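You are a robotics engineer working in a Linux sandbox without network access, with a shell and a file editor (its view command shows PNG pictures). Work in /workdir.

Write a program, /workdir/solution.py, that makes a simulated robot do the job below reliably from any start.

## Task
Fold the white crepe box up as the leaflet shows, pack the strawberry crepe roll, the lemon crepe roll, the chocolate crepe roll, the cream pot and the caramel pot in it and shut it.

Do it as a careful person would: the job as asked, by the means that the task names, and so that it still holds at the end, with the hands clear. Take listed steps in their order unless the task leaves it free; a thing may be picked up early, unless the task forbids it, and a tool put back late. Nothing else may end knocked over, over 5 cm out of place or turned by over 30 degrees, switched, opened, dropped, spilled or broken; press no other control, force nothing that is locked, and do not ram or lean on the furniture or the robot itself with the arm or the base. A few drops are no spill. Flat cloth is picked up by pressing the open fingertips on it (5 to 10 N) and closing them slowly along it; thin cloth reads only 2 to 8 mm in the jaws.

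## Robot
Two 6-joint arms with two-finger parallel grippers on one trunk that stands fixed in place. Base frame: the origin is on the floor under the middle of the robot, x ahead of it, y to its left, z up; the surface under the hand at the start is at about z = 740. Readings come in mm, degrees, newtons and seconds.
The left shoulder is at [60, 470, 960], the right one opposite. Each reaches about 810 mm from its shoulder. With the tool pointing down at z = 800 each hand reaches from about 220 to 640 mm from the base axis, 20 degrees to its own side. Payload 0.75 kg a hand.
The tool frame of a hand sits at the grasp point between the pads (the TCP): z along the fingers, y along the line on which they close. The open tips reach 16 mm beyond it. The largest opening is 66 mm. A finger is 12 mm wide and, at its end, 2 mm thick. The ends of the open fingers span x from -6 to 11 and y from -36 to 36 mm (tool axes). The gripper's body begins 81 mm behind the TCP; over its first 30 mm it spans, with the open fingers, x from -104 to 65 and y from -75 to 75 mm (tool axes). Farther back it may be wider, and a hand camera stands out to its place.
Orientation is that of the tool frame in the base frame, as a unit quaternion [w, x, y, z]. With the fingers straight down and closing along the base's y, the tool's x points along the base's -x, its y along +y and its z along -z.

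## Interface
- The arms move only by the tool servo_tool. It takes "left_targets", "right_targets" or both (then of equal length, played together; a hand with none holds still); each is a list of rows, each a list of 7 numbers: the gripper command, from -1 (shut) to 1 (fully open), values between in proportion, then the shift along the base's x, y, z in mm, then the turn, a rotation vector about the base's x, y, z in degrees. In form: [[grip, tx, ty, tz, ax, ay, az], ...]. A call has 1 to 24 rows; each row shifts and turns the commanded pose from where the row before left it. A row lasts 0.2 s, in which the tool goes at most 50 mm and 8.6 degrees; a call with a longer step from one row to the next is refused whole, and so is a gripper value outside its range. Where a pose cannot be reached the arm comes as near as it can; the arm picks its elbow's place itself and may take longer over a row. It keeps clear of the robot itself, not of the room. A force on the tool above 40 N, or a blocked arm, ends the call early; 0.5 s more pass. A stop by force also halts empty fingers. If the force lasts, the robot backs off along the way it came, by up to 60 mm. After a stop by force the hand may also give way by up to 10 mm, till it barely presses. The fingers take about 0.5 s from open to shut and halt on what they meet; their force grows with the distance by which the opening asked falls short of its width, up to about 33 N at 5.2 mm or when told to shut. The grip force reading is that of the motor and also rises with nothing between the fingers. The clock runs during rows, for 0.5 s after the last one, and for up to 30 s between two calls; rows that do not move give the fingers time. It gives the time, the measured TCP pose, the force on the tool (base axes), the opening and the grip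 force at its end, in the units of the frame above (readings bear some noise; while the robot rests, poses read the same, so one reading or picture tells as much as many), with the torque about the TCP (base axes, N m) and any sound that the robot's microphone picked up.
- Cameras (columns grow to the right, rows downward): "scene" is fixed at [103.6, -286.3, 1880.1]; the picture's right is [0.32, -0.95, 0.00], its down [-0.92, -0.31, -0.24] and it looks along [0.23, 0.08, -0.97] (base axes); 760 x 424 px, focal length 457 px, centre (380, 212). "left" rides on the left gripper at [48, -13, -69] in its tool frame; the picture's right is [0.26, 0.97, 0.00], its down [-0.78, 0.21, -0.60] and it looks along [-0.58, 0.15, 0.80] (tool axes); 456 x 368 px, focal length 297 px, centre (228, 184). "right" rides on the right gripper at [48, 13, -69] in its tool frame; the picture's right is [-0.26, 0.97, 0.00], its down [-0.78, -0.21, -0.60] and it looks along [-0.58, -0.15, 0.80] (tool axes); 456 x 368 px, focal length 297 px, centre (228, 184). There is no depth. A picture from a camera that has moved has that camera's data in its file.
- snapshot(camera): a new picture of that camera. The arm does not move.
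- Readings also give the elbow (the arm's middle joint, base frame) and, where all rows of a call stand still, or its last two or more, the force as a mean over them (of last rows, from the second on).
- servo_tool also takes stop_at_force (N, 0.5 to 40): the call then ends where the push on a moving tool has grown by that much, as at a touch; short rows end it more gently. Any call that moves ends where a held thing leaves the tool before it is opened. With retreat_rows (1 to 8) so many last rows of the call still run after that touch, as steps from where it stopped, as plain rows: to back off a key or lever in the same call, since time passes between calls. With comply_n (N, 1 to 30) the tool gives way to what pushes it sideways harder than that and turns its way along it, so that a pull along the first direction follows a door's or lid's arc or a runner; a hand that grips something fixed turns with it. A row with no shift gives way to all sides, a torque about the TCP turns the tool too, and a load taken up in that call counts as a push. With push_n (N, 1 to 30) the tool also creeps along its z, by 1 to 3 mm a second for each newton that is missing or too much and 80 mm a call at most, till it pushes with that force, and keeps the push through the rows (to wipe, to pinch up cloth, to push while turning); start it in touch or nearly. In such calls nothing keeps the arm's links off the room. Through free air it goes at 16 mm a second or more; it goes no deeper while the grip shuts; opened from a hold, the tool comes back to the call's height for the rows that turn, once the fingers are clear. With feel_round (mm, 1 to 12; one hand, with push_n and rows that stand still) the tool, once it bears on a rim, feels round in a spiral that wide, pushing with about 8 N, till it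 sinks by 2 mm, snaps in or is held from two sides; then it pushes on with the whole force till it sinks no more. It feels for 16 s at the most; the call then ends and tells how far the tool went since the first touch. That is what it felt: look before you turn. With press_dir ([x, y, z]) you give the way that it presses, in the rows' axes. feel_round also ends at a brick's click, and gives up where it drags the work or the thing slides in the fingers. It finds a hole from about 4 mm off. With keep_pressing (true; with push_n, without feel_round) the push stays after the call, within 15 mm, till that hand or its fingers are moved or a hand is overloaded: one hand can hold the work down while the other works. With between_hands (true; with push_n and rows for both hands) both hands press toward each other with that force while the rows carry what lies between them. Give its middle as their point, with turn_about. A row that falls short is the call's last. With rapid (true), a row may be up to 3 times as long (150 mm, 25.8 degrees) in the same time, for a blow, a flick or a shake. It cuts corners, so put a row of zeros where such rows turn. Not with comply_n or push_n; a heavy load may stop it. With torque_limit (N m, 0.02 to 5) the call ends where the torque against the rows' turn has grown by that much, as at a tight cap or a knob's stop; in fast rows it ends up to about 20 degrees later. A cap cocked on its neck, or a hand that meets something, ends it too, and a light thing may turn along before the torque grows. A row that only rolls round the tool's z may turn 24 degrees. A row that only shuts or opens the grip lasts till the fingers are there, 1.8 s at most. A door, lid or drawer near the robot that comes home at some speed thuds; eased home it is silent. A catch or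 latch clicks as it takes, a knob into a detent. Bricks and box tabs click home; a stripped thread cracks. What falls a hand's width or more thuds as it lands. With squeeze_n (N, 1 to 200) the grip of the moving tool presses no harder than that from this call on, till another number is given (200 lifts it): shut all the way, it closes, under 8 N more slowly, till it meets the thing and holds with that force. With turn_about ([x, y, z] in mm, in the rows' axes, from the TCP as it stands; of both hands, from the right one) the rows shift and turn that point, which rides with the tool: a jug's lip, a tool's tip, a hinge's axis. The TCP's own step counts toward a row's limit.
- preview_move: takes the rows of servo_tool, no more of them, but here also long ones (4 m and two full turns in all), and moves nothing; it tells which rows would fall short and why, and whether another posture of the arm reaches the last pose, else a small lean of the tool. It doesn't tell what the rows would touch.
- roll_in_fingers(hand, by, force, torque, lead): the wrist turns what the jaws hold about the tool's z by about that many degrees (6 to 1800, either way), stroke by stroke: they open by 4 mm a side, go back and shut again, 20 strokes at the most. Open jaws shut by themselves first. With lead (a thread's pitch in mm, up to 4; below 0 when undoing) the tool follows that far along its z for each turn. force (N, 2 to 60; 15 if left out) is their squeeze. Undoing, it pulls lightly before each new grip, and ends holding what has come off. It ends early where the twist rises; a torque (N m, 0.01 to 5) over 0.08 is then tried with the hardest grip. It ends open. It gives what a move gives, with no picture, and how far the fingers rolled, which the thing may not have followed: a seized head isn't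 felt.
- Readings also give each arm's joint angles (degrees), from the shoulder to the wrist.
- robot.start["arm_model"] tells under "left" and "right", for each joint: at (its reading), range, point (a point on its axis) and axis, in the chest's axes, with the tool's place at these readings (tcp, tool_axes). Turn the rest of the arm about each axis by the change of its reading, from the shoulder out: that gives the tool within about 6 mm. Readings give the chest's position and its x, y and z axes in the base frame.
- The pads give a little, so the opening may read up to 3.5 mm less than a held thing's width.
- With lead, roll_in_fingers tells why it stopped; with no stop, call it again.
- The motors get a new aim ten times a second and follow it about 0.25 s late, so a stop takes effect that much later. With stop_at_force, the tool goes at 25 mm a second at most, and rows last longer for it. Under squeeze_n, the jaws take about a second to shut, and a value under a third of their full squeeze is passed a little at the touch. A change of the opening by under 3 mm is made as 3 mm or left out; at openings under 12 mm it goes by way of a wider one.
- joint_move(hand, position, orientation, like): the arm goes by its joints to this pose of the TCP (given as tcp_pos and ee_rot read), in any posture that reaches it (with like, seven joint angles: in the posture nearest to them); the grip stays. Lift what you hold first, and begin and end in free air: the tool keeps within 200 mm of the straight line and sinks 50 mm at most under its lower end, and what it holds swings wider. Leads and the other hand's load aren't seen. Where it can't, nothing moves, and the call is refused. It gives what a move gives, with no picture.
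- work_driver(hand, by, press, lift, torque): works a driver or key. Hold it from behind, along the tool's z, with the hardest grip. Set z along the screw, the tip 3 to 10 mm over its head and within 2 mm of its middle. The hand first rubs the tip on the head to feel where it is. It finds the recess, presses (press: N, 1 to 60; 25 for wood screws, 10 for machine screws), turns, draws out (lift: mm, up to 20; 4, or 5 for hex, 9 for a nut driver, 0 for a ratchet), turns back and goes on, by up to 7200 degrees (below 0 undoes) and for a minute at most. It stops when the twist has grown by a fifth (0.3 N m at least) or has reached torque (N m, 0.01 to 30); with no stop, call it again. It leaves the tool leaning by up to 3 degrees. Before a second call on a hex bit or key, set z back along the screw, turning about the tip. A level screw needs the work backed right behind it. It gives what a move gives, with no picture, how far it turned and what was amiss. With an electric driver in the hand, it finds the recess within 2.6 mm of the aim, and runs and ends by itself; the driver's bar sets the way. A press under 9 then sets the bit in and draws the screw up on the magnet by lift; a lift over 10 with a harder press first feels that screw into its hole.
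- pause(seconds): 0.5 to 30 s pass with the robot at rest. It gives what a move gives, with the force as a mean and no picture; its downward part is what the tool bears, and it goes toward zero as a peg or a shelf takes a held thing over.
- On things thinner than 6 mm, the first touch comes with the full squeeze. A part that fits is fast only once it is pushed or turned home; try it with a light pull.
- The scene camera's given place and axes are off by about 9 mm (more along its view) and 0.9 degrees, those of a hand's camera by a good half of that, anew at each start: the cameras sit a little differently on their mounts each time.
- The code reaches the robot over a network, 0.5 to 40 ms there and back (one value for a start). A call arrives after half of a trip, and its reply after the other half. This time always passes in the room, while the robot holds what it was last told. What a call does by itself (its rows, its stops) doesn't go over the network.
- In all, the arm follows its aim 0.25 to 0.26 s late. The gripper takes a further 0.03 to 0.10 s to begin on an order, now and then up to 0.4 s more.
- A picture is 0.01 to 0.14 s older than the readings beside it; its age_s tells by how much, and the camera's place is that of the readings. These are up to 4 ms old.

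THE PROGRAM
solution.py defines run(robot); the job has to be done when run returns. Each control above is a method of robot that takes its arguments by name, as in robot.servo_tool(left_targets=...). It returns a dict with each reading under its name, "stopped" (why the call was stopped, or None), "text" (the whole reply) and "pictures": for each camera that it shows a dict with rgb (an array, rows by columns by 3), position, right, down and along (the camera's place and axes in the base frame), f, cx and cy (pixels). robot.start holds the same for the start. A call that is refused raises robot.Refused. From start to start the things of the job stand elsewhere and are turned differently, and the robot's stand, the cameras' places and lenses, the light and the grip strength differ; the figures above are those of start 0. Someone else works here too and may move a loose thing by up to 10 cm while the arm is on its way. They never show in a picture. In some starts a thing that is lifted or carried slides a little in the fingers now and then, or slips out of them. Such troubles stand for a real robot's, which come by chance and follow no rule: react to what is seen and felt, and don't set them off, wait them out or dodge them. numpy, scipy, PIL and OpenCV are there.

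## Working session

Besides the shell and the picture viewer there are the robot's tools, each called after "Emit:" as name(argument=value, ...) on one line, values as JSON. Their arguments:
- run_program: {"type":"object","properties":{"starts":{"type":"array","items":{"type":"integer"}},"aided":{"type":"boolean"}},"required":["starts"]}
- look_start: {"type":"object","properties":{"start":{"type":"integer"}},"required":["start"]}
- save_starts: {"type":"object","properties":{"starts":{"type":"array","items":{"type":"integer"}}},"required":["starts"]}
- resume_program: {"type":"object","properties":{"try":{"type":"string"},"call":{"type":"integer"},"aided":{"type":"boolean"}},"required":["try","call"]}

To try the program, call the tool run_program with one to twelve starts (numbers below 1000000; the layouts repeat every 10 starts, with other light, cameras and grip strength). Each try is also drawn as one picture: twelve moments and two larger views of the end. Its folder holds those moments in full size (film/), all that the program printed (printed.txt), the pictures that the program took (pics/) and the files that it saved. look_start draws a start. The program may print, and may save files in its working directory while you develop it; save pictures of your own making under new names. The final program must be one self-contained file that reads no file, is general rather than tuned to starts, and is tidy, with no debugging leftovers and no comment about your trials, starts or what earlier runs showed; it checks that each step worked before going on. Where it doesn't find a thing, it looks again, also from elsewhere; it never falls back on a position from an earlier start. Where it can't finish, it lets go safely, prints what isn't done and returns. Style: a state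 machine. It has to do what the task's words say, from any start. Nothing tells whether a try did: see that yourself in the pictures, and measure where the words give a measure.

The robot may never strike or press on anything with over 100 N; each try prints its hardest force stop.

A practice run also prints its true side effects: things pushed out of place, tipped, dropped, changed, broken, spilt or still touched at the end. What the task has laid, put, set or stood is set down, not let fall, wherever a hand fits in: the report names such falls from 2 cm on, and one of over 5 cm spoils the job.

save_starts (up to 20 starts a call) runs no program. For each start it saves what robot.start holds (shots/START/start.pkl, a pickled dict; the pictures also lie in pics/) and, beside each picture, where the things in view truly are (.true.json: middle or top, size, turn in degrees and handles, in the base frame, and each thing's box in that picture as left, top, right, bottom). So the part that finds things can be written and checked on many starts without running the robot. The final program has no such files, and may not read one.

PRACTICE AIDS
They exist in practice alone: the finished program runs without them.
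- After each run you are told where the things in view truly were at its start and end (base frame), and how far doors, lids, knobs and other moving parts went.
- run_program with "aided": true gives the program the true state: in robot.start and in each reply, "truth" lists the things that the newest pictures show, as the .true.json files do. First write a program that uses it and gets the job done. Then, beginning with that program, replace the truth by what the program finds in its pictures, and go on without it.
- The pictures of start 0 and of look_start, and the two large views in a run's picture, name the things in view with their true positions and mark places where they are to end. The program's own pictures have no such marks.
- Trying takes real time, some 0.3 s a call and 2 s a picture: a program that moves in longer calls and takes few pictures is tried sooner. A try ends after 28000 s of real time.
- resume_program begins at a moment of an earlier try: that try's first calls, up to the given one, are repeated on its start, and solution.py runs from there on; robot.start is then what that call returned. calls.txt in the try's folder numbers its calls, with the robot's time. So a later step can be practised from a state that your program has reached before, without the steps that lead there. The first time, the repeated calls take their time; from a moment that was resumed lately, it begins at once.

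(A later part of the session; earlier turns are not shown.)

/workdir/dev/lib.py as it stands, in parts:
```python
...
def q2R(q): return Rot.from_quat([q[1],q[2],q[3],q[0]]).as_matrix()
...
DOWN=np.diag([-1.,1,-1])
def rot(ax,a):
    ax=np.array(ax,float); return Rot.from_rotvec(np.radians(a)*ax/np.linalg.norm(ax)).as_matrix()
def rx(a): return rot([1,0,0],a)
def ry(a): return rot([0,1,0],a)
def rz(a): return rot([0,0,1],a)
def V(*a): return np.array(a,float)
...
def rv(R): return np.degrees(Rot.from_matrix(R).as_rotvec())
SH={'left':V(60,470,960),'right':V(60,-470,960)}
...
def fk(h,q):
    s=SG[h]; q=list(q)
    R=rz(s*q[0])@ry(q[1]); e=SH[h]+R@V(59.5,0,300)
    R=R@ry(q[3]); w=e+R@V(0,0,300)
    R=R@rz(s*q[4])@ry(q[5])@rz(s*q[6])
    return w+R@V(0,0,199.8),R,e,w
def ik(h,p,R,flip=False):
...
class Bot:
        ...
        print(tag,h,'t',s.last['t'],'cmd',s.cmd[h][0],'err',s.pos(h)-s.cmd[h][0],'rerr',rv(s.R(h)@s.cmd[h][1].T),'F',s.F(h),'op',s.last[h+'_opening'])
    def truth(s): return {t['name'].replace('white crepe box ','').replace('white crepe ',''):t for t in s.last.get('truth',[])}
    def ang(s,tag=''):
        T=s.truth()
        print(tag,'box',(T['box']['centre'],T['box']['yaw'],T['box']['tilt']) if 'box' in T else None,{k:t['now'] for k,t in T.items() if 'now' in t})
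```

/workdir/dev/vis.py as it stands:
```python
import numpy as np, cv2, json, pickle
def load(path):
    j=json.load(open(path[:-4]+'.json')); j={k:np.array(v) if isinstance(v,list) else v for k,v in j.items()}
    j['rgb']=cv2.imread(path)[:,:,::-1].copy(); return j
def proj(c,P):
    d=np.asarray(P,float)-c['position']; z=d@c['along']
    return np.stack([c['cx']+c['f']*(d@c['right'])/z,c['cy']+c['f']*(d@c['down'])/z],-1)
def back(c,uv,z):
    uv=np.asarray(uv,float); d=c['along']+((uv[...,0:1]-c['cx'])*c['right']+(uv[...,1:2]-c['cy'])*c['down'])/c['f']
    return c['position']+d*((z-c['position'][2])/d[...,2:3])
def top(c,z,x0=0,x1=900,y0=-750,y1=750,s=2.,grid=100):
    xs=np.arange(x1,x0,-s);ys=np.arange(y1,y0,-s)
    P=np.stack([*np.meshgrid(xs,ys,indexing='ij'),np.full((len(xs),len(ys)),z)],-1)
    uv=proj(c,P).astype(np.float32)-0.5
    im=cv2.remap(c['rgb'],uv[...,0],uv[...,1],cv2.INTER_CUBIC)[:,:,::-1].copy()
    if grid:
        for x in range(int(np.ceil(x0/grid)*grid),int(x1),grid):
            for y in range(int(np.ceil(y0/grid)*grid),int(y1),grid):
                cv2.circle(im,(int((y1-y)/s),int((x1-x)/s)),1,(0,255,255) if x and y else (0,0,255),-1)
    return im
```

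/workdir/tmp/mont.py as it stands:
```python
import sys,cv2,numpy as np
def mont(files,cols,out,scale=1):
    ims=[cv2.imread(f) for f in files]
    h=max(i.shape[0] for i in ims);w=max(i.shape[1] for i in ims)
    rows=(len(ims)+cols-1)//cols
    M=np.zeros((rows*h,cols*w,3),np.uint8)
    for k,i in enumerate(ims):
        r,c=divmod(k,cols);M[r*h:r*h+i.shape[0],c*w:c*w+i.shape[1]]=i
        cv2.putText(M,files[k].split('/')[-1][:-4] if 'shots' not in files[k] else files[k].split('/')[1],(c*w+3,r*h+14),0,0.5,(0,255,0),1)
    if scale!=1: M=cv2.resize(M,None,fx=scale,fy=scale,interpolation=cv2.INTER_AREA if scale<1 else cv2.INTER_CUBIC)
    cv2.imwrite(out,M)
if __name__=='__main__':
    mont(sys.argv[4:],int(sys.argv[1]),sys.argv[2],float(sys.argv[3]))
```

```bash
cd /workdir; cat > tmp/geo.py <<'E'
import sys; sys.path.insert(0,'dev')
from lib import *
from collections import defaultdict
D=defaultdict(list)
for s in range(20):
    T={}
    for c in ('scene','left','right'):
        for t in json.load(open(f'shots/{s}/pics/000_{c}.true.json'))['things']: T[t['name'].replace('white crepe box ','')]=t
    b=T['white crepe box']; c=np.array(b['centre']); 
    # refine yaw from the farthest part
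    yaw=b['yaw']
    for k,sg in (('lid flap',1),('lid',1),('inner wall',-1)):
        if k in T:
            d=sg*(np.array(T[k]['centre'])-c); yaw=np.degrees(np.arctan2(d[1],d[0]))-90; break
    R=rz(yaw)
    for k,t in T.items():
        if 'now' in t:
            D[k,'c'].append(R.T@(np.array(t['centre'])-c)); D[k,'p'].append(R.T@(np.array(t['pivot'])-c)); D[k,'a'].append(R.T@np.array(t['axis']))
            if 'handles' in t: D[k,'h'].append(R.T@(np.array(t['handles'][0])-c))
            D[k,'so']=[t['shut_open']]
for k in sorted({k for k,_ in D}): print(k,len(D[k,'c']),{a:np.mean(D[k,a],0).round(1).tolist() for a in ('c','p','a','h','so') if D[k,a]})
E
python3 tmp/geo.py
python3 - <<'E'
import sys; sys.path.insert(0,'/workdir/dev')
from vis import *
c=load('/workdir/runs/005_start7/pics/002_scene.png')
im=top(c,742,200,580,-330,370,s=0.4,grid=50)
cv2.imwrite('/workdir/tmp/m1.png',im)
E
```

```text
back wall 18 {'c': [0.1, 133.3, 0.0], 'p': [0.2, 106.6, 0.0], 'a': [1.0, 0.0, 0.0], 'so': [90.0, 0.0]}
front wall 19 {'c': [0.2, -133.3, 0.0], 'p': [0.1, -106.4, 0.0], 'a': [-1.0, -0.0, 0.0], 'so': [90.0, 0.0]}
inner wall 13 {'c': [-0.1, -192.5, 0.0], 'p': [-0.0, -166.3, 0.0], 'a': [-1.0, -0.0, 0.0], 'h': [0.0, -210.6, 0.0], 'so': [90.0, 0.0]}
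left back ear 8 {'c': [-128.2, 132.6, 0.0], 'p': [-128.7, 103.1, 0.0], 'a': [1.0, 0.0, 0.0], 'h': [-117.5, 155.1, 0.0], 'so': [90.0, 0.0]}
left front ear 5 {'c': [-127.8, -132.3, 0.0], 'p': [-128.8, -103.1, 0.0], 'a': [-1.0, -0.0, 0.0], 'h': [-117.3, -154.9, 0.0], 'so': [90.0, 0.0]}
left lid wing 10 {'c': [-118.2, 265.2, 0.0], 'p': [-97.1, 261.5, 0.0], 'a': [-0.0, 1.0, 0.0], 'h': [-133.9, 277.0, 0.0], 'so': [90.0, 0.0]}
left side 9 {'c': [-128.1, 0.1, 0.0], 'p': [-101.6, 0.0, 0.0], 'a': [-0.0, 1.0, 0.0], 'so': [90.0, 0.0]}
lid 16 {'c': [-0.1, 261.3, 0.0], 'p': [0.1, 159.8, 0.0], 'a': [1.0, 0.0, 0.0], 'so': [90.0, 0.0]}
lid flap 8 {'c': [-0.0, 384.9, 0.0], 'p': [-0.1, 362.6, 0.0], 'a': [1.0, 0.0, 0.0], 'h': [0.1, 399.6, 0.0], 'so': [90.0, 0.0]}
right back ear 13 {'c': [128.3, 132.4, 0.0], 'p': [128.9, 103.1, 0.0], 'a': [1.0, 0.0, 0.0], 'h': [124.1, 155.3, 0.0], 'so': [90.0, 0.0]}
right front ear 20 {'c': [128.1, -132.6, 0.0], 'p': [128.8, -103.2, 0.0], 'a': [-1.0, -0.0, 0.0], 'h': [123.8, -155.4, 0.0], 'so': [90.0, 0.0]}
right lid wing 10 {'c': [118.2, 264.7, 0.0], 'p': [97.3, 261.3, 0.0], 'a': [0.0, -1.0, 0.0], 'h': [134.3, 277.1, 0.0], 'so': [90.0, 0.0]}
right side 18 {'c': [128.1, -0.0, 0.0], 'p': [101.6, 0.1, 0.0], 'a': [0.0, -1.0, 0.0], 'so': [90.0, 0.0]}
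wall top 16 {'c': [0.1, -163.1, 0.0], 'p': [0.0, -159.6, 0.0], 'a': [-1.0, -0.0, 0.0], 'so': [90.0, 0.0]}
```

View /workdir/tmp/m1.png

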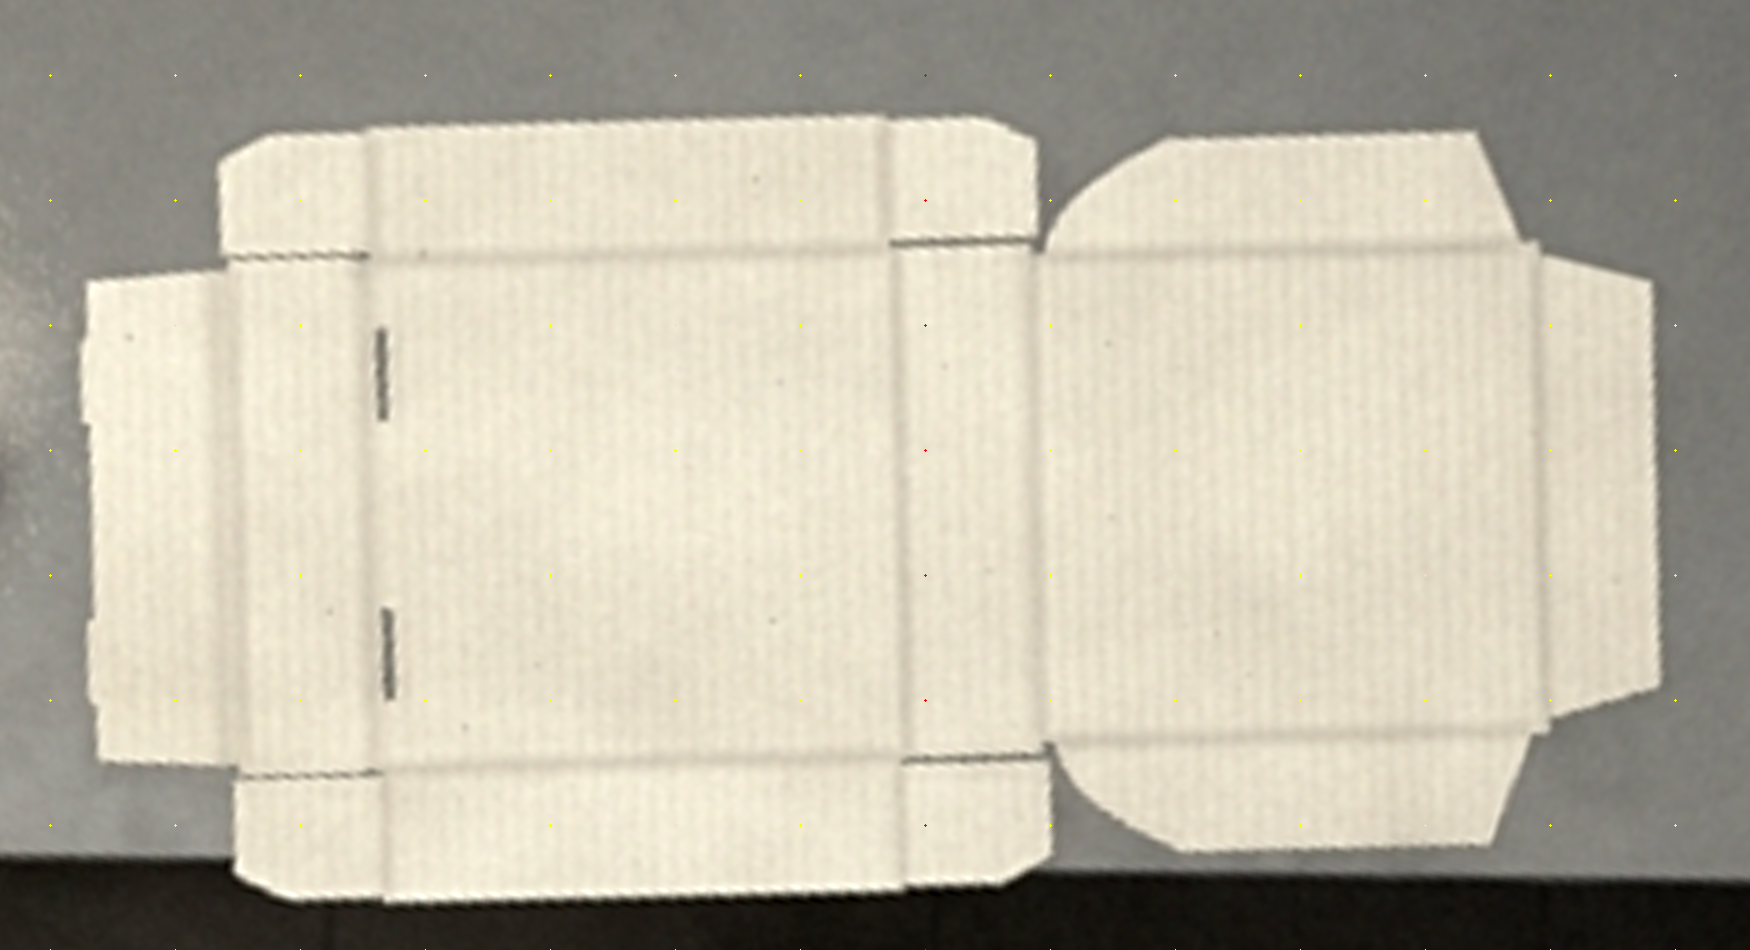

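```bash
cd /workdir; cat >> dev/lib.py <<'E'
JI=[0,1,3,4,5,6]
def jac(h,q):
    p,R,_,_=fk(h,q); J=np.zeros((6,7))
    for j in JI:
        p2,R2,_,_=fk(h,np.array(q)+np.eye(7)[j]*1e-3); J[:3,j]=(p2-p)/np.radians(1e-3)/1000; J[3:,j]=rv(R2@R.T)/1e-3
    return J
def grav(h,q):
    def pe(q):
        p,R,e,w=fk(h,q); return (0.5*(SH[h][2]+e[2])*0.8+0.5*(e[2]+w[2])*0.7+0.8*(w+R@V(-10,0,100))[2])*9.81e-3
    return np.array([(pe(q+np.eye(7)[j]*.01)-pe(q))/np.radians(.01) for j in range(7)])
E
cat > tmp/fr4.py <<'E'
import sys; sys.path.insert(0,'dev')
from lib import *
from scipy.optimize import least_squares
np.set_printoptions(precision=2)
I=JI
for run in ('005_start7','005_start22'):
  L=[l for l in pickle.load(open(f'runs/{run}/log.pkl','rb')) if l[0]!='pic']
  for h in SH:
    Q=np.array([ik(h,np.array(r[h+'_tcp_pos']),q2R(r[h+'_ee_rot'])) for _,_,r in L]); G=np.array([grav(h,q)[I] for q in Q])
    T=np.array([(jac(h,q).T@np.r_[r[h+'_force'],r[h+'_ft_torque']])[I] for q,(_,_,r) in zip(Q,L)])
    Q=Q[:,I]
    def sim(x):
        C=np.array([ik(h,c[h][0]+x[:3],c[h][1]@Rot.from_rotvec(np.radians(x[3:6])).as_matrix())[I] for _,c,_ in L])
        return Q-(C-G*x[12:18]+T*x[6:12])
    x0=np.r_[np.zeros(6),np.ones(6)*.3,np.zeros(6)]
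    s=least_squares(lambda x:np.r_[sim(x).ravel(),x[12:]*.1],x0,loss='soft_l1',f_scale=.1)
    print(run,h,'off',s.x[:6],'deg/Nm',s.x[6:12],'sag',s.x[12:18],'rms',sim(s.x).std(0),'T90',np.percentile(T,92,0),np.percentile(T,8,0))
E
python3 tmp/fr4.py 2>/dev/null
```

```text
005_start7 left off [ 1.71 -1.9   7.32  0.92 -0.73 -0.06] deg/Nm [ 0.16  0.33  0.17  0.59 -0.01  0.04] sag [ 0.    0.06  0.22  1.22  0.08 -1.13] rms [0.16 0.42 0.19 0.23 0.19 0.24] T90 [0.37 1.26 2.31 0.16 1.34 0.06] [-0.34 -0.82 -2.29 -0.16 -1.46 -0.07]
005_start7 right off [ 3.1   2.13  6.3  -0.85 -0.81  0.01] deg/Nm [ 0.12  0.39  0.16  0.89 -0.02 -0.63] sag [ 0.    0.04  0.25  0.55  0.69 -0.53] rms [0.16 0.38 0.2  0.27 0.25 0.3 ] T90 [0.64 1.32 2.51 0.17 1.45 0.08] [-0.46 -0.62 -1.82 -0.22 -1.37 -0.08]
005_start22 left off [ 1.66 -0.24  8.52  1.15 -0.53 -0.07] deg/Nm [ 0.22  0.24  0.2   0.52  0.01 -0.49] sag [-0.   -0.02  0.33  0.63  0.34  0.9 ] rms [0.15 0.44 0.18 0.28 0.3  0.31] T90 [0.37 1.28 2.72 0.26 1.63 0.07] [-0.47 -1.45 -2.23 -0.19 -1.51 -0.07]
005_start22 right off [ 2.41 -0.04  6.07 -0.51 -1.07  0.17] deg/Nm [ 0.09  0.22  0.17  0.65  0.02 -0.53] sag [0.   0.09 0.12 1.24 1.28 0.97] rms [0.15 0.46 0.2  0.24 0.29 0.32] T90 [0.45 1.17 2.58 0.14 1.57 0.07] [-0.36 -1.19 -1.71 -0.25 -1.21 -0.06]
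```

```bash
cd /workdir; cat >> dev/lib.py <<'E'

DEAD=V(.15,.68,0,.42,.2,.22,.2)
SAGK=V(0,.16,0,.17,1.0,.1,.3)
KP=V(.2,.2,0,.25,1.5,1.0,3.)   # deg per N m
TIP=V(0,0,16)
class Ctl:
    def __init__(s,robot,state=None):
        s.r=robot; s.last=robot.start; s.pics={}
        s.cmd={};s.q={};s.dir={};s.bias={};s.g={};s.tip={};s.load={}
        for h in SH:
            s.cmd[h]=(s.pos(h)+V(1,0,8),DOWN.copy()); s.q[h]=s.qm(h); s.dir[h]=np.zeros(7); s.bias[h]=np.zeros(7); s.g[h]=1.; s.tip[h]=TIP.copy(); s.load[h]=np.zeros(3)
        s.ncall=0
        if state:
            s.__dict__.update(pickle.load(open(state,'rb')))
    def mark(s,name):
        pickle.dump({k:v for k,v in s.__dict__.items() if k not in('r',)},open(name+'.pkl','wb')); print('MARK',name,'call',s.ncall)
    def pos(s,h): return np.array(s.last[h+'_tcp_pos'])
    def R(s,h): return q2R(s.last[h+'_ee_rot'])
    def F(s,h): return np.array(s.last[h+'_force'])
    def qm(s,h):
        q=ik(h,s.pos(h),s.R(h)); return np.array(s.last[h+'_joint angles']) if q is None else q
    def tipm(s,h): return s.pos(h)+s.R(h)@s.tip[h]
    def des(s,h):
        p,R,_,_=fk(h,s.q[h]); return p+R@s.tip[h],R
    def row(s,h,q,F):
        dq=q-s.q[h]; s.dir[h]=np.clip(s.dir[h]+dq/.08,-1,1); s.q[h]=q
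        d=s.dir[h]
        qc=q+s.bias[h]+SAGK*grav(h,q)+DEAD*d
        if np.any(F): qc=qc+KP*(jac(h,q)[:3].T@F)
        p,R,_,_=fk(h,qc); p0,R0=s.cmd[h]; s.cmd[h]=(p,R)
        return [float(s.g[h]),*map(float,p-p0),*map(float,rv(R@R0.T))]
    def plan(s,h,wps,v,w):
        p,R=s.des(h); out=[]
        for wp in wps:
            p2=np.array(wp[0],float); R2=R if wp[1] is None else wp[1]
            r=rv(R2@R.T); n=max(1,int(np.ceil(np.linalg.norm(p2-p)/v-1e-3)),int(np.ceil(np.linalg.norm(r)/w-1e-3)))
            for i in range(1,n+1):
                Ri=Rot.from_rotvec(np.radians(r*i/n)).as_matrix()@R
                q=ik(h,p+(p2-p)*i/n-Ri@s.tip[h],Ri)
                if q is None: raise ValueError(f'unreachable {h} {p2}')
                out.append(q)
            p,R=p2,R2
        return out
    def go(s,v=28,w=6,hold=0,left=None,right=None,**kw):
        Q={h:s.plan(h,wp if isinstance(wp,list) else [wp],v,w) for h,wp in (('left',left),('right',right)) if wp is not None}
        n=max(len(r) for r in Q.values())+hold
        for i in range(0,n,24):
            rows={h+'_targets':[s.row(h,q[min(k,len(q)-1)],s.load[h]) for k in range(i,min(n,i+24))] for h,q in Q.items()}
            if not s.send(rows,**kw): return False
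        return True
    def send(s,rows,**kw):
        s.last=s.r.servo_tool(**rows,**kw); s.ncall+=1
        extra=[l for l in s.last['text'].split('\n') if not l.startswith(('t:','left_','right_','chest','left joints','right joints'))]
        if extra: print('!!',s.ncall,extra)
        if s.last['stopped'] or any('reach' in k for k in s.last):
            for h in SH:
                if h+'_targets' in rows: s.cmd[h]=(s.pos(h),s.R(h)); s.q[h]=s.qm(h)
            return False
        return True
    def settle(s,*hs,n=2,tol=.8):
        for i in range(n):
            rows={}
            for h in hs:
                if np.linalg.norm(s.tipm(h)-s.des(h)[0])<tol: continue
                e=s.q[h]-s.qm(h)
                same=e*s.dir[h]>0
                s.bias[h]+=np.where(np.abs(s.dir[h])>.9,e,0)
                s.dir[h]=np.where(np.abs(e)>.04,np.sign(e),s.dir[h])
                rows[h+'_targets']=[s.row(h,s.q[h],s.load[h])]
            if not rows: break
            s.send(rows)
    def by(s,h,d,**kw): return s.go(**{h:(s.des(h)[0]+np.array(d),None)},**kw)
    def grip(s,h,g,n=3,**kw):
        s.g[h]=g; s.send({h+'_targets':[[g,0,0,0,0,0,0]]*n},**kw)
    def snap(s,*cams):
        for c in cams:
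            r=s.r.snapshot(camera=c); s.ncall+=1; s.pics[c]=r['pictures'][c]
            if 'truth' in r: s.last={**s.last,'truth':r['truth']}
        return s.pics[c]
    def show(s,h,tag=''):
        print(s.ncall,tag,h,'des',s.des(h)[0],'err',s.tipm(h)-s.des(h)[0],'F',s.F(h))
    truth=Bot.truth; ang=Bot.ang
    def boxframe(s):
        T=s.truth(); c=np.array(T['box']['centre']); c[2]=740; return c,rz(T['box']['yaw'])
E
cat > solution.py <<'E'
import sys; sys.path.insert(0,'/workdir/dev')
from lib import *
def run(robot):
    b=Ctl(robot); c,B=b.boxframe(); W=lambda *p:c+B@V(*p)
    b.g={'left':-1,'right':-1}
    Rr=rot([-1,1,0],-35)@rz(50)@DOWN
    Rl=rz(90)@DOWN@rx(0)
    Rl=rx(-15)@rz(0)@DOWN@rz(90)
    b.go(right=(W(20,135,60),Rr),left=(W(-170,-70,60),Rl)); b.show('right'); b.show('left')
    b.settle('left','right'); b.show('right'); b.show('left')
    b.go(right=(W(20,135,15),Rr),left=(W(-170,-70,15),Rl),v=10); b.show('right'); b.show('left')
    b.settle('left','right'); b.show('right'); b.show('left')
    for i in range(7):
        b.go(right=(W(20,135,12-3*i),Rr),left=(W(-170,-70,12-2.5*i),Rl),v=10); b.show('right'); b.show('left')
    b.snap('left','scene'); b.mark('a')
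    for i in range(8):
        b.by('left',B@V(3,0,0)); b.show('left'); b.ang()
    b.snap('left')
    for i in range(8):
        b.by('left',B@V(2,0,4)); b.show('left'); b.ang()
    b.snap('left','scene')
E
```

```text
(no output)
```

Emit:
run_program(starts=[7], aided=true)

```text
start 7: the program ran to its end; ended at 26 s after 34 calls; force stops 0; side effects: takeaway back is still touched; picture: runs/006_start7/film.png
truly, at the start (base frame, mm): white crepe box middle [382.0, 119.0, 741.0], turned -178.0 degrees; strawberry crepe roll middle [369.0, 434.0, 750.0], turned 124.0 degrees; white crepe box inside top [382.0, 118.0, 743.0], turned -178.0 degrees; lemon crepe roll middle [658.0, 469.0, 750.0], turned 116.0 degrees; chocolate crepe roll middle [541.0, -427.0, 750.0], turned -160.0 degrees; cream pot middle [376.0, -387.0, 750.0], turned -77.0 degrees; caramel pot middle [307.0, -403.0, 750.0], turned -171.0 degrees; white crepe box right lid wing middle [274.0, -150.0, 741.0], turned to 0.0 degrees (shut 90.0, open 0.0); white crepe box lid middle [392.0, -142.0, 741.0], turned to 0.0 degrees (shut 90.0, open 0.0); white crepe box right side middle [254.0, 114.0, 741.0], turned to 0.0 degrees (shut 90.0, open 0.0); white crepe box back wall middle [387.0, -14.0, 741.0], turned to -0.0 degrees (shut 90.0, open 0.0); white crepe box right back ear middle [259.0, -18.0, 741.0], turned to 0.0 degrees (shut 90.0, open 0.0); white crepe box front wall middle [377.0, 252.0, 741.0], turned to -0.0 degrees (shut 90.0, open 0.0); white crepe box right front ear middle [249.0, 247.0, 741.0], turned to -0.0 degrees (shut 90.0, open 0.0); white crepe box lid flap middle [397.0, -265.0, 741.0], turned to 0.0 degrees (shut 90.0, open 0.0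); white crepe box wall top middle [376.0, 282.0, 741.0], turned to -0.0 degrees (shut 90.0, open 0.0)
truly, at the end (base frame, mm): white crepe box middle [376.0, 128.0, 741.0], turned -175.0 degrees; strawberry crepe roll middle [369.0, 434.0, 750.0], turned 124.0 degrees; white crepe box inside top [376.0, 126.0, 743.0], turned -175.0 degrees; lemon crepe roll middle [658.0, 469.0, 750.0], turned 116.0 degrees; chocolate crepe roll middle [541.0, -427.0, 750.0], turned -160.0 degrees; cream pot middle [376.0, -387.0, 750.0], turned -77.0 degrees; caramel pot middle [307.0, -403.0, 750.0], turned -171.0 degrees; white crepe box back wall middle [388.0, -5.0, 741.0], turned to -0.0 degrees (shut 90.0, open 0.0); white crepe box left side middle [503.0, 140.0, 742.0], turned to 0.0 degrees (shut 90.0, open 0.0); white crepe box left front ear middle [491.0, 272.0, 742.0], turned to 0.0 degrees (shut 90.0, open 0.0); white crepe box right back ear middle [261.0, -16.0, 742.0], turned to 0.0 degrees (shut 90.0, open 0.0); white crepe box lid middle [401.0, -132.0, 741.0], turned to 0.0 degrees (shut 90.0, open 0.0); white crepe box left back ear middle [516.0, 8.0, 742.0], turned to 0.0 degrees (shut 90.0, open 0.0); white crepe box right lid wing middle [283.0, -147.0, 742.0], turned to 0.0 degrees (shut 90.0, open 0.0); white crepe box front wall middle [363.0, 261.0, 742.0], turned to -0.0 degrees (shut 90.0, open 0.0); white crepe box right side middle [248.0, 116.0, 742.0], turned to 0.0 degrees (shut 90.0, open 0.0)
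truly, parts that move: white crepe box right lid wing turns from 90 (shut) to 0 (open) degrees: 0 at the start, 0 to 0 on the way, 0 at the end; white crepe box lid turns from 90 (shut) to 0 (open) degrees: 0 at the start, 0 to 0 on the way, 0 at the end; white crepe box right side turns from 90 (shut) to 0 (open) degrees: 0 at the start, 0 to 0 on the way, 0 at the end; white crepe box back wall turns from 90 (shut) to 0 (open) degrees: -0 at the start, -0 to -0 on the way, -0 at the end; white crepe box right back ear turns from 90 (shut) to 0 (open) degrees: 0 at the start, 0 to 0 on the way, 0 at the end; white crepe box front wall turns from 90 (shut) to 0 (open) degrees: -0 at the start, -0 to -0 on the way, -0 at the end; white crepe box right front ear turns from 90 (shut) to 0 (open) degrees: -0 at the start, -0 to -0 on the way, -0 at the end; white crepe box lid flap turns from 90 (shut) to 0 (open) degrees: 0 at the start, 0 to 0 on the way, 0 at the end
front ear': 0.0, 'left side': -0.0, 'right back ear': 0.0, 'lid': 0.0, 'left back ear': 0.0, 'right lid wing': 0.0, 'front wall': 0.0, 'right side': 0.0}
25  left des [523.5 194.  741. ] err [ 3.8  5.8 -0.1] F [12.9 -4.2 -5.2]
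 box ([378.0, 127.0, 742.0], -175.0, 0) {'back wall': 0.0, 'left side': -0.0, 'left front ear': 0.0, 'right back ear': 0.0, 'lid': 0.0, 'left back ear': 0.0, 'right lid wing': 0.0, 'front wall': -0.0, 'right side': 0.0}
26  left des [521.5 193.9 745. ] err [ 2.4  4.2 -1.9] F [11.6 -4.4 -5.5]
 box ([376.0, 128.0, 741.0], -175.0, 0) {'back wall': -0.0, 'left side': 0.0, 'left front ear': 0.0, 'right back ear': 0.0, 'lid': 0.0, 'left back ear': 0.0, 'right lid wing': 0.0, 'front wall': 0.0, 'right side': 0.0}
27  left des [519.5 193.8 749. ] err [-3.2 -1.2 -3.5] F [10.2 -5.2 -5.2]
 box ([376.0, 128.0, 741.0], -175.0, 0) {'back wall': -0.0, 'left side': -0.0, 'left front ear': 0.0, 'right back ear': 0.0, 'lid': 0.0, 'left back ear': 0.0, 'right lid wing': 0.0, 'front wall': 0.0, 'right side': 0.0}
28  left des [517.5 193.8 753. ] err [-2.3 -0.7 -3.4] F [10.6 -4.3 -5.5]
 box ([376.0, 128.0, 741.0], -175.0, 0) {'back wall': -0.0, 'left side': -0.0, 'left front ear': 0.0, 'right back ear': 0.0, 'lid': 0.0, 'left back ear': 0.0, 'right lid wing': 0.0, 'front wall': 0.0, 'right side': 0.0}
29  left des [515.5 193.7 757. ] err [-1.9 -0.2 -2.8] F [10.2 -5.  -6.6]
 box ([376.0, 128.0, 741.0], -175.0, 0) {'back wall': -0.0, 'left side': -0.0, 'left front ear': 0.0, 'right back ear': 0.0, 'lid': 0.0, 'left back ear': 0.0, 'right lid wing': 0.0, 'front wall': -0.0, 'right side': 0.0}
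30  left des [513.5 193.6 761. ] err [-2.3  0.4 -3.5] F [ 9.8 -4.7 -5. ]
 box ([376.0, 128.0, 741.0], -175.0, 0) {'back wall': -0.0, 'left side': -0.0, 'left front ear': 0.0, 'right back ear': 0.0, 'lid': 0.0, 'left back ear': 0.0, 'right lid wing': 0.0, 'front wall': -0.0, 'right side': 0.0}
31  left des [511.5 193.6 765. ] err [-2.2 -0.2 -4.2] F [10.2 -4.  -5.4]
 box ([376.0, 128.0, 741.0], -175.0, 0) {'back wall': -0.0, 'left side': -0.0, 'left front ear': 0.0, 'right back ear': 0.0, 'lid': 0.0, 'left back ear': 0.0, 'right lid wing': 0.0, 'front wall': -0.0, 'right side': 0.0}
32  left des [509.5 193.5 769. ] err [-2.2 -0.  -4.1] F [10.7 -4.5 -5.5]
 box ([376.0, 128.0, 741.0], -175.0, 0) {'back wall': -0.0, 'left side': 0.0, 'left front ear': 0.0, 'right back ear': 0.0, 'lid': 0.0, 'left back ear': 0.0, 'right lid wing': 0.0, 'front wall': -0.0, 'right side': 0.0}
```

```bash
cd /workdir; R=runs/006_start7; cut -c1-110 $R/printed.txt | sed 's/{.*//' | head -48; cat > tmp/last.sh <<'E'
#!/bin/bash
# usage: last.sh run cols scale [from]
R=$(ls -d /workdir/runs/$1* | head -1)
python3 /workdir/tmp/mont.py $2 /workdir/tmp/m1.png $3 $(ls $R/pics/*.png | grep -v 000_ | grep -E "${4:-.}")
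E
chmod +x tmp/last.sh; tmp/last.sh 006 3 0.8
```

```text
1  right des [366.7 -16.6 800. ] err [0.9 2.  1.8] F [0.3 0.3 2.8]
1  left des [549.5 194.9 800. ] err [ 0.9 -0.3  2.8] F [-9.8  4.7  2.1]
3  right des [366.7 -16.6 800. ] err [0.8 0.9 1. ] F [-1.2 -5.   2.4]
3  left des [549.5 194.9 800. ] err [-0.5 -0.4 -2. ] F [-3.8  2.3  2.8]
4  right des [366.7 -16.6 755. ] err [0.5 1.8 1.4] F [-2.9 -4.7  5.9]
4  left des [549.5 194.9 755. ] err [-1.4 -2.7 -0.4] F [ 0.4 -0.3  2.8]
6  right des [366.7 -16.6 755. ] err [0.2 2.3 1. ] F [-1.4 -3.1  3.1]
6  left des [549.5 194.9 755. ] err [-1.5 -0.3 -3.2] F [14.4 -6.1 -5.8]
7  right des [366.7 -16.6 752. ] err [0.5 2.8 2.6] F [-1.6 -3.7  4.3]
7  left des [549.5 194.9 752. ] err [-0.9 -0.1 -0.5] F [-3.8  1.9  2.3]
8  right des [366.7 -16.6 749. ] err [0.2 2.4 2. ] F [-3.  -3.6  5.3]
8  left des [549.5 194.9 749.5] err [-1.3 -1.2  0.9] F [-0.6  1.2  3. ]
9  right des [366.7 -16.6 746. ] err [0.2 2.2 2.3] F [-2.  -3.6  6.1]
9  left des [549.5 194.9 747. ] err [-1.  -1.1  1.2] F [-1.3  0.9  3.4]
10  right des [366.7 -16.6 743. ] err [1.  3.9 4.4] F [-3.1 -5.4  6.4]
10  left des [549.5 194.9 744.5] err [-0.9 -0.9  1.3] F [-0.7  0.9  4.3]
11  right des [366.7 -16.6 740. ] err [1.6 4.3 7.1] F [-3.6 -5.3 11.3]
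11  left des [549.5 194.9 742. ] err [-0.6 -1.4  1. ] F [-0.8  0.7  3.9]
12  right des [366.7 -16.6 737. ] err [ 3.1  7.1 10.1] F [-4.9 -7.9 12.1]
12  left des [549.5 194.9 739.5] err [-1.6 -1.2  1.1] F [-5.5  2.7  2.8]
13  right des [366.7 -16.6 734. ] err [ 3.5  7.8 12.9] F [-4.7 -6.  14.5]
13  left des [549.5 194.9 737. ] err [-1.2 -1.4  3.4] F [-12.2   6.3   6.3]
MARK a call 15
16  left des [546.5 194.8 737. ] err [ 1.9 -1.5  3.5] F [12.5 -5.4 -1.4]
 box ([385.0, 125.0, 741.0], -178.0, 0) 
17  left des [543.5 194.7 737. ] err [ 3.3 -0.8  3.4] F [13.  -4.7 -2.6]
 box ([385.0, 125.0, 741.0], -178.0, 0) 
18  left des [540.5 194.6 737. ] err [3.6 0.  3.4] F [12.9 -5.3 -1.2]
 box ([385.0, 125.0, 741.0], -178.0, 0) 
19  left des [537.5 194.5 737. ] err [3.8 1.  3.5] F [13.  -5.3 -2.7]
 box ([385.0, 125.0, 741.0], -178.0, 0) 
20  left des [534.5 194.4 737. ] err [4.4 1.6 3.3] F [13.2 -5.5 -2.6]
 box ([385.0, 125.0, 741.0], -178.0, 0) 
21  left des [531.5 194.3 737. ] err [5.7 2.2 3.4] F [13.7 -4.9 -2.5]
 box ([385.0, 125.0, 741.0], -178.0, 0) 
22  left des [528.5 194.2 737. ] err [6.7 3.8 3.5] F [14.3 -3.6 -2.6]
 box ([384.0, 125.0, 741.0], -177.0, 0) 
23  left des [525.5 194.1 737. ] err [7.3 5.9 3.7] F [13.6 -3.9 -2.5]
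 box ([382.0, 126.0, 741.0], -177.0, 0) 
25  left des [523.5 194.  741. ] err [ 3.8  5.8 -0.1] F [12.9 -4.2 -5.2]
 box ([378.0, 127.0, 742.0], -175.0, 0) 
26  left des [521.5 193.9 745. ] err [ 2.4  4.2 -1.9] F [11.6 -4.4 -5.5]
 box ([376.0, 128.0, 741.0], -175.0, 0) 
27  left des [519.5 193.8 749. ] err [-3.2 -1.2 -3.5] F [10.2 -5.2 -5.2]
 box ([376.0, 128.0, 741.0], -175.0, 0) 
28  left des [517.5 193.8 753. ] err [-2.3 -0.7 -3.4] F [10.6 -4.3 -5.5]
 box ([376.0, 128.0, 741.0], -175.0, 0) 
29  left des [515.5 193.7 757. ] err [-1.9 -0.2 -2.8] F [10.2 -5.  -6.6]
```

View /workdir/tmp/m1.png

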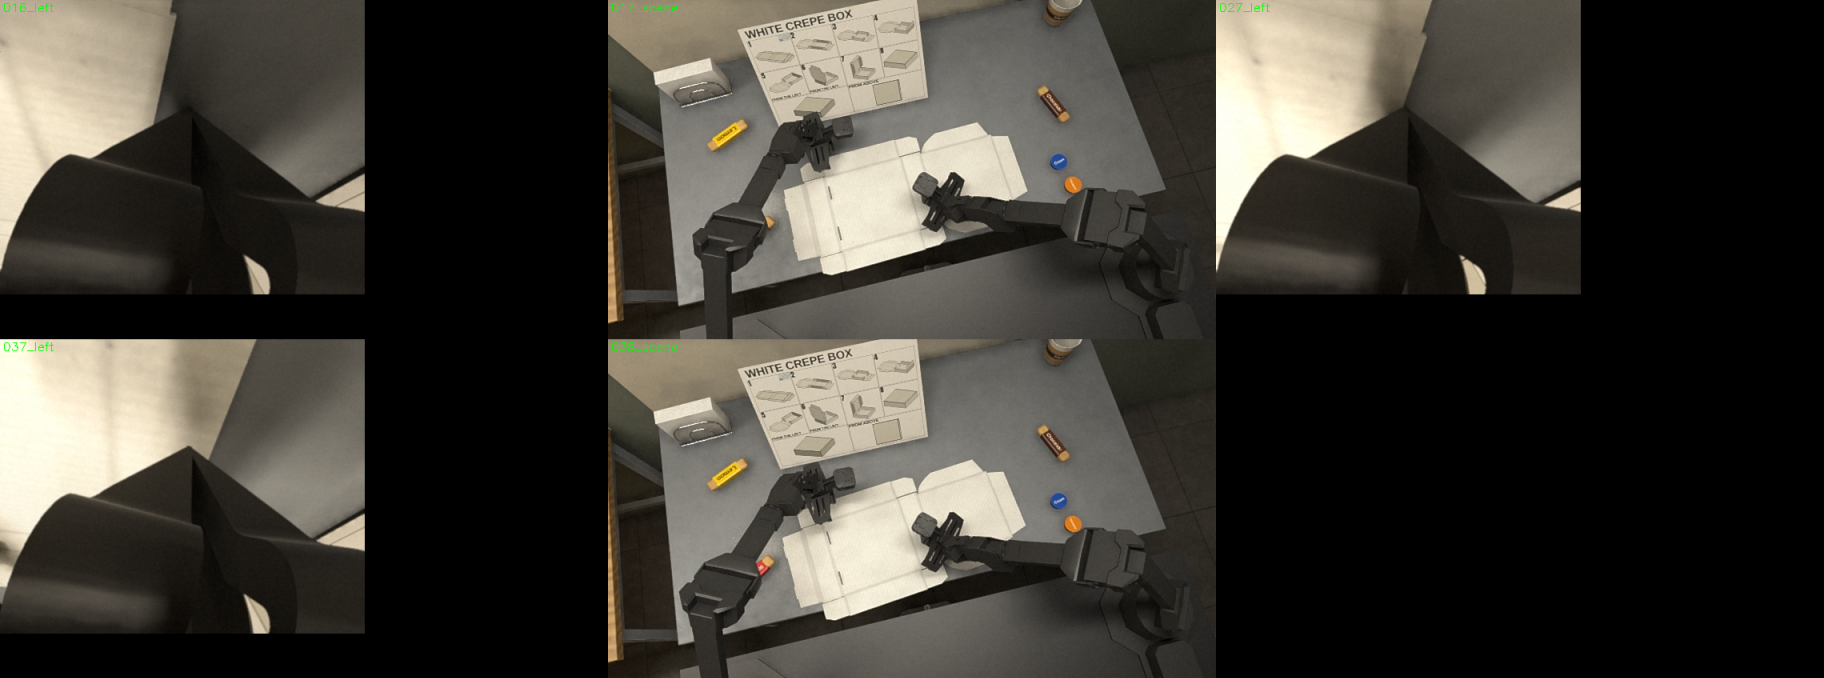

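```bash
cd /workdir; python3 - <<'E'
import re
s=open('dev/lib.py').read()
s=s.replace("""        print(tag,'box',(T['box']['centre'],T['box']['yaw'],T['box']['tilt']) if 'box' in T else None,{k:t['now'] for k,t in T.items() if 'now' in t})""",
"""        print(tag,'box',(T['box']['centre'],T['box']['yaw'],T['box']['tilt']) if 'box' in T else None,{''.join(w[0] for w in k.split()).upper():t['now'] for k,t in T.items() if 'now' in t and abs(t['now'])>.6})""")
s=s.replace("s.last=s.r.servo_tool(**rows,**kw); s.ncall+=1","s.last=s.r.servo_tool(**rows,**kw); s.ncall+=1; pickle.dump((s.ncall,dict(s.cmd),dict(s.q),dict(s.dir),{k:v for k,v in s.last.items() if k not in('pictures','text')}),open('trace.pkl','ab'))")
open('dev/lib.py','w').write(s)
E
cat > solution.py <<'E'
import sys; sys.path.insert(0,'/workdir/dev')
from lib import *
def run(robot):
    b=Ctl(robot); c,B=b.boxframe(); W=lambda *p:c+B@V(*p)
    b.g={'left':-1,'right':-1}
    Rr=rot([-1,1,0],-35)@rz(50)@DOWN
    Rl=ry(-15)@rx(-25)@DOWN@rz(90)
    b.go(right=(W(-10,70,60),Rr),left=(W(175,-80,60),Rl))
    b.go(right=(W(-10,70,8),Rr),left=(W(175,-80,8),Rl),v=10); b.show('right'); b.show('left')
    b.load['right']=V(0,0,-10)
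    b.go(right=(W(-10,70,2),Rr),left=(W(170,-80,-12),Rl),v=5); b.show('right'); b.show('left')
    b.snap('left','scene'); b.ang()
    b.go(left=(W(150,-80,-12),Rl),v=5); b.show('left'); b.ang()
    b.go(left=(W(147,-80,5),Rl),v=3); b.show('left'); b.ang()
    b.go(left=(W(142,-80,15),Rl),v=3); b.show('left'); b.ang()
    b.snap('left')
    for x,z in ((135,20),(120,25),(105,30),(90,30),(80,25),(70,20),(60,12)):
        b.go(left=(W(x,-80,z),Rl),v=3); b.show('left'); b.ang('in')
        b.send({'left_targets':[[-1,0,0,0,0,0,0]]*5}); b.ang('held')
        if x<130:
            b.go(left=(W(min(x+45,150),-80,max(z-10,20)),Rl),v=6); b.ang('out')
            b.send({'left_targets':[[-1,0,0,0,0,0,0]]*15}); b.ang('later')
    b.snap('left','scene'); b.mark('a')
    for i in range(3): robot.pause(seconds=10); b.by('left',[0,0,0]); b.ang('wait')
E
```

```text
(no output)
```

Emit:
run_program(starts=[7], aided=true)

```text
start 7: the program ran to its end; ended at 98 s after 43 calls; force stops 0; side effects: none; picture: runs/007_start7/film.png
truly, at the start (base frame, mm): white crepe box middle [382.0, 119.0, 741.0], turned -178.0 degrees; strawberry crepe roll middle [369.0, 434.0, 750.0], turned 124.0 degrees; white crepe box inside top [382.0, 118.0, 743.0], turned -178.0 degrees; lemon crepe roll middle [658.0, 469.0, 750.0], turned 116.0 degrees; chocolate crepe roll middle [541.0, -427.0, 750.0], turned -160.0 degrees; cream pot middle [376.0, -387.0, 750.0], turned -77.0 degrees; caramel pot middle [307.0, -403.0, 750.0], turned -171.0 degrees; white crepe box right lid wing middle [274.0, -150.0, 741.0], turned to 0.0 degrees (shut 90.0, open 0.0); white crepe box lid middle [392.0, -142.0, 741.0], turned to 0.0 degrees (shut 90.0, open 0.0); white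 crepe box right side middle [254.0, 114.0, 741.0], turned to 0.0 degrees (shut 90.0, open 0.0); white crepe box back wall middle [387.0, -14.0, 741.0], turned to -0.0 degrees (shut 90.0, open 0.0); white crepe box right back ear middle [259.0, -18.0, 741.0], turned to 0.0 degrees (shut 90.0, open 0.0); white crepe box front wall middle [377.0, 252.0, 741.0], turned to -0.0 degrees (shut 90.0, open 0.0); white crepe box right front ear middle [249.0, 247.0, 741.0], turned to -0.0 degrees (shut 90.0, open 0.0); white crepe box lid flap middle [397.0, -265.0, 741.0], turned to 0.0 degrees (shut 90.0, open 0.0); white crepe box wall top middle [376.0, 282.0, 741.0], turned to -0.0 degrees (shut 90.0, open 0.0)
truly, at the end (base frame, mm): white crepe box middle [382.0, 119.0, 741.0], turned -178.0 degrees; strawberry crepe roll middle [369.0, 434.0, 750.0], turned 124.0 degrees; white crepe box inside top [382.0, 118.0, 743.0], turned -178.0 degrees; lemon crepe roll middle [658.0, 469.0, 750.0], turned 116.0 degrees; chocolate crepe roll middle [541.0, -427.0, 750.0], turned -160.0 degrees; cream pot middle [376.0, -387.0, 750.0], turned -77.0 degrees; caramel pot middle [307.0, -403.0, 750.0], turned -171.0 degrees; white crepe box back wall middle [387.0, -14.0, 741.0], turned to -0.0 degrees (shut 90.0, open 0.0); white crepe box right front ear middle [249.0, 247.0, 741.0], turned to -0.0 degrees (shut 90.0, open 0.0); white crepe box right side middle [254.0, 114.0, 741.0], turned to 0.0 degrees (shut 90.0, open 0.0); white crepe box front wall middle [377.0, 252.0, 741.0], turned to -0.0 degrees (shut 90.0, open 0.0); white crepe box wall top middle [376.0, 282.0, 741.0], turned to -0.0 degrees (shut 90.0, open 0.0); white crepe box left back ear middle [515.0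, -8.0, 741.0], turned to 0.0 degrees (shut 90.0, open 0.0); white crepe box right back ear middle [259.0, -18.0, 741.0], turned to 0.0 degrees (shut 90.0, open 0.0); white crepe box left side middle [510.0, 124.0, 741.0], turned to 0.0 degrees (shut 90.0, open 0.0); white crepe box inner wall middle [375.0, 312.0, 741.0], turned to 0.0 degrees (shut 90.0, open 0.0)
truly, parts that move: white crepe box right lid wing turns from 90 (shut) to 0 (open) degrees: 0 at the start, 0 to 0 on the way, 0 at the end; white crepe box lid turns from 90 (shut) to 0 (open) degrees: 0 at the start, 0 to 0 on the way, 0 at the end; white crepe box right side turns from 90 (shut) to 0 (open) degrees: 0 at the start, 0 to 0 on the way, 0 at the end; white crepe box back wall turns from 90 (shut) to 0 (open) degrees: -0 at the start, -0 to -0 on the way, -0 at the end; white crepe box right back ear turns from 90 (shut) to 0 (open) degrees: 0 at the start, 0 to 0 on the way, 0 at the end; white crepe box front wall turns from 90 (shut) to 0 (open) degrees: -0 at the start, -0 to -0 on the way, -0 at the end; white crepe box right front ear turns from 90 (shut) to 0 (open) degrees: -0 at the start, -0 to -0 on the way, -0 at the end; white crepe box lid flap turns from 90 (shut) to 0 (open) degrees: 0 at the start, 0 to 0 on the way, 0 at the end
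16 ["left hand out of reach, approached as far as the arm can: row 3 (row 3: the arm would meet the robot's body; short by 3.0 mm and 0.0 degrees)"]
16  left des [242.4 184.  781. ] err [0. 0. 0.] F [-3.8  1.4  3.8]
in box ([382.0, 119.0, 741.0], -178.0, 0) {}
held box ([382.0, 119.0, 741.0], -178.0, 0) {}
!! 18 ["left hand out of reach, approached as far as the arm can: row 1 (row 1: the arm would meet the robot's body; short by 6.0 mm and 1.0 degrees)"]
out box ([382.0, 119.0, 741.0], -178.0, 0) {}
later box ([382.0, 119.0, 741.0], -178.0, 0) {}
!! 20 ["left hand out of reach, approached as far as the arm can: row 4 (row 4: the arm would meet the robot's body; short by 3.0 mm and 0.0 degrees)"]
20  left des [252.6 179.8 782.5] err [-0.  0. -0.] F [-2.9  3.5  3.4]
in box ([382.0, 119.0, 741.0], -178.0, 0) {}
held box ([382.0, 119.0, 741.0], -178.0, 0) {}
!! 22 ["left hand out of reach, approached as far as the arm can: row 1 (row 1: the arm would meet the robot's body; short by 6.0 mm and 1.0 degrees)"]
out box ([382.0, 119.0, 741.0], -178.0, 0) {}
later box ([382.0, 119.0, 741.0], -178.0, 0) {}
!! 24 ["left hand out of reach, approached as far as the arm can: row 5 (row 5: the arm would meet the robot's body; short by 3.0 mm and 0.0 degrees)"]
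24  left des [261.1 177.1 783.3] err [-0.  0. -0.] F [-3.2  3.   2.7]
in box ([382.0, 119.0, 741.0], -178.0, 0) {}
held box ([382.0, 119.0, 741.0], -178.0, 0) {}
!! 26 ["left hand out of reach, approached as far as the arm can: row 1 (row 1: the arm would meet the robot's body; short by 6.0 mm and 1.0 degrees)"]
out box ([382.0, 119.0, 741.0], -178.0, 0) {}
later box ([382.0, 119.0, 741.0], -178.0, 0) {}
28  left des [309.3 196.5 760. ] err [ 4.5 -4.3  4.1] F [-4.7  2.2  3.6]
in box ([382.0, 119.0, 741.0], -178.0, 0) {}
held box ([382.0, 119.0, 741.0], -178.0, 0) {}
!! 30 ["left hand out of reach, approached as far as the arm can: row 8 (row 8: the arm would meet the robot's body; short by 4.0 mm and 0.0 degrees)"]
out box ([382.0, 119.0, 741.0], -178.0, 0) {}
later box ([382.0, 119.0, 741.0], -178.0, 0) {}
32  left des [319.2 196.9 752. ] err [ 0.2 -5.9  8.1] F [-3.9  2.7  2.6]
in box ([382.0, 119.0, 741.0], -178.0, 0) {}
held box ([382.0, 119.0, 741.0], -178.0, 0) {}
out box ([382.0, 119.0, 741.0], -178.0, 0) {}
later box ([382.0, 119.0, 741.0], -178.0, 0) {}
MARK a call 37
wait box ([382.0, 119.0, 741.0], -178.0, 0) {}
wait box ([382.0, 119.0, 741.0], -178.0, 0) {}
wait box ([382.0, 119.0, 741.0], -178.0, 0) {}
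```

```bash
cd /workdir; cat runs/007*/printed.txt | head -40; tmp/last.sh 007 3 0.8
```

```text
!! 1 ["left hand out of reach, approached as far as the arm can: row 15 (row 15: the arm would meet the robot's body; short by 14.0 mm and 5.0 degrees)"]
!! 2 ["left hand out of reach, approached as far as the arm can: row 4 (row 4: the arm would meet the robot's body; short by 5.0 mm and 1.0 degrees)"]
2  right des [395.4  57.1 778.3] err [0. 0. 0.] F [-1.3 -1.8  3.3]
2  left des [216.4 184.1 798.7] err [ 0. -0.  0.] F [-0.6 -0.5  1.2]
!! 3 ["left hand out of reach, approached as far as the arm can: row 1 (row 1: the arm would meet the robot's body; short by 5.0 mm and 1.0 degrees)"]
3  right des [394.7  52.5 766.5] err [ 0. -0. -0.] F [-0.7 -4.4  2. ]
3  left des [216.2 184.5 797.9] err [ 0. -0. -0.] F [-0.2 -0.3  1.6]
 box ([382.0, 119.0, 741.0], -178.0, 0) {}
!! 6 ["left hand out of reach, approached as far as the arm can: row 1 (row 1: the arm would meet the robot's body; short by 6.0 mm and 1.0 degrees)"]
6  left des [216.1 184.7 797.8] err [-0.  0.  0.] F [-0.5 -0.7  2.8]
 box ([382.0, 119.0, 741.0], -178.0, 0) {}
!! 7 ["left hand out of reach, approached as far as the arm can: row 1 (row 1: the arm would meet the robot's body; short by 4.0 mm and 0.0 degrees)"]
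7  left des [216.  184.8 797.5] err [-0.  0. -0.] F [-0.6  1.1  1.1]
 box ([382.0, 119.0, 741.0], -178.0, 0) {}
!! 8 ["left hand out of reach, approached as far as the arm can: row 1 (row 1: the arm would meet the robot's body; short by 3.0 mm and 0.0 degrees)"]
8  left des [215.8 185.  797.1] err [ 0. -0.  0.] F [-0.6 -0.3  0.8]
 box ([382.0, 119.0, 741.0], -178.0, 0) {}
!! 10 ["left hand out of reach, approached as far as the arm can: row 1 (row 1: the arm would meet the robot's body; short by 4.0 mm and 1.0 degrees)"]
10  left des [215.7 185.  797. ] err [ 0. -0.  0.] F [-2.   1.2  1.6]
in box ([382.0, 119.0, 741.0], -178.0, 0) {}
held box ([382.0, 119.0, 741.0], -178.0, 0) {}
!! 12 ['left hand out of reach, approached as far as the arm can: row 12 (row 12: joint 4 at its end (1 is at the shoulder); short by 5.0 mm and 1.0 degrees)']
12  left des [236.6 186.5 783.5] err [-0. -0.  0.] F [-3.3  2.6  2.1]
in box ([382.0, 119.0, 741.0], -178.0, 0) {}
held box ([382.0, 119.0, 741.0], -178.0, 0) {}
!! 14 ["left hand out of reach, approached as far as the arm can: row 2 (row 2: the arm would meet the robot's body; short by 5.0 mm and 1.0 degrees)"]
out box ([382.0, 119.0, 741.0], -178.0, 0) {}
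later box ([382.0, 119.0, 741.0], -178.0, 0) {}
!! 16 ["left hand out of reach, approached as far as the arm can: row 3 (row 3: the arm would meet the robot's body; short by 3.0 mm and 0.0 degrees)"]
16  left des [242.4 184.  781. ] err [0. 0. 0.] F [-3.8  1.4  3.8]
in box ([382.0, 119.0, 741.0], -178.0, 0) {}
held box ([382.0, 119.0, 741.0], -178.0, 0) {}
!! 18 ["left hand out of reach, approached as far as the arm can: row 1 (row 1: the arm would meet the robot's body; short by 6.0 mm and 1.0 degrees)"]
out box ([382.0, 119.0, 741.0], -178.0, 0) {}
later box ([382.0, 119.0, 741.0], -178.0, 0) {}
!! 20 ["left hand out of reach, approached as far as the arm can: row 4 (row 4: the arm would meet the robot's body; short by 3.0 mm and 0.0 degrees)"]
20  left des [252.6 179.8 782.5] err [-0.  0. -0.] F [-2.9  3.5  3.4]
in box ([382.0, 119.0, 741.0], -178.0, 0) {}
held box ([382.0, 119.0, 741.0], -178.0, 0) {}
!! 22 ["left hand out of reach, approached as far as the arm can: row 1 (row 1: the arm would meet the robot's body; short by 6.0 mm and 1.0 degrees)"]
```

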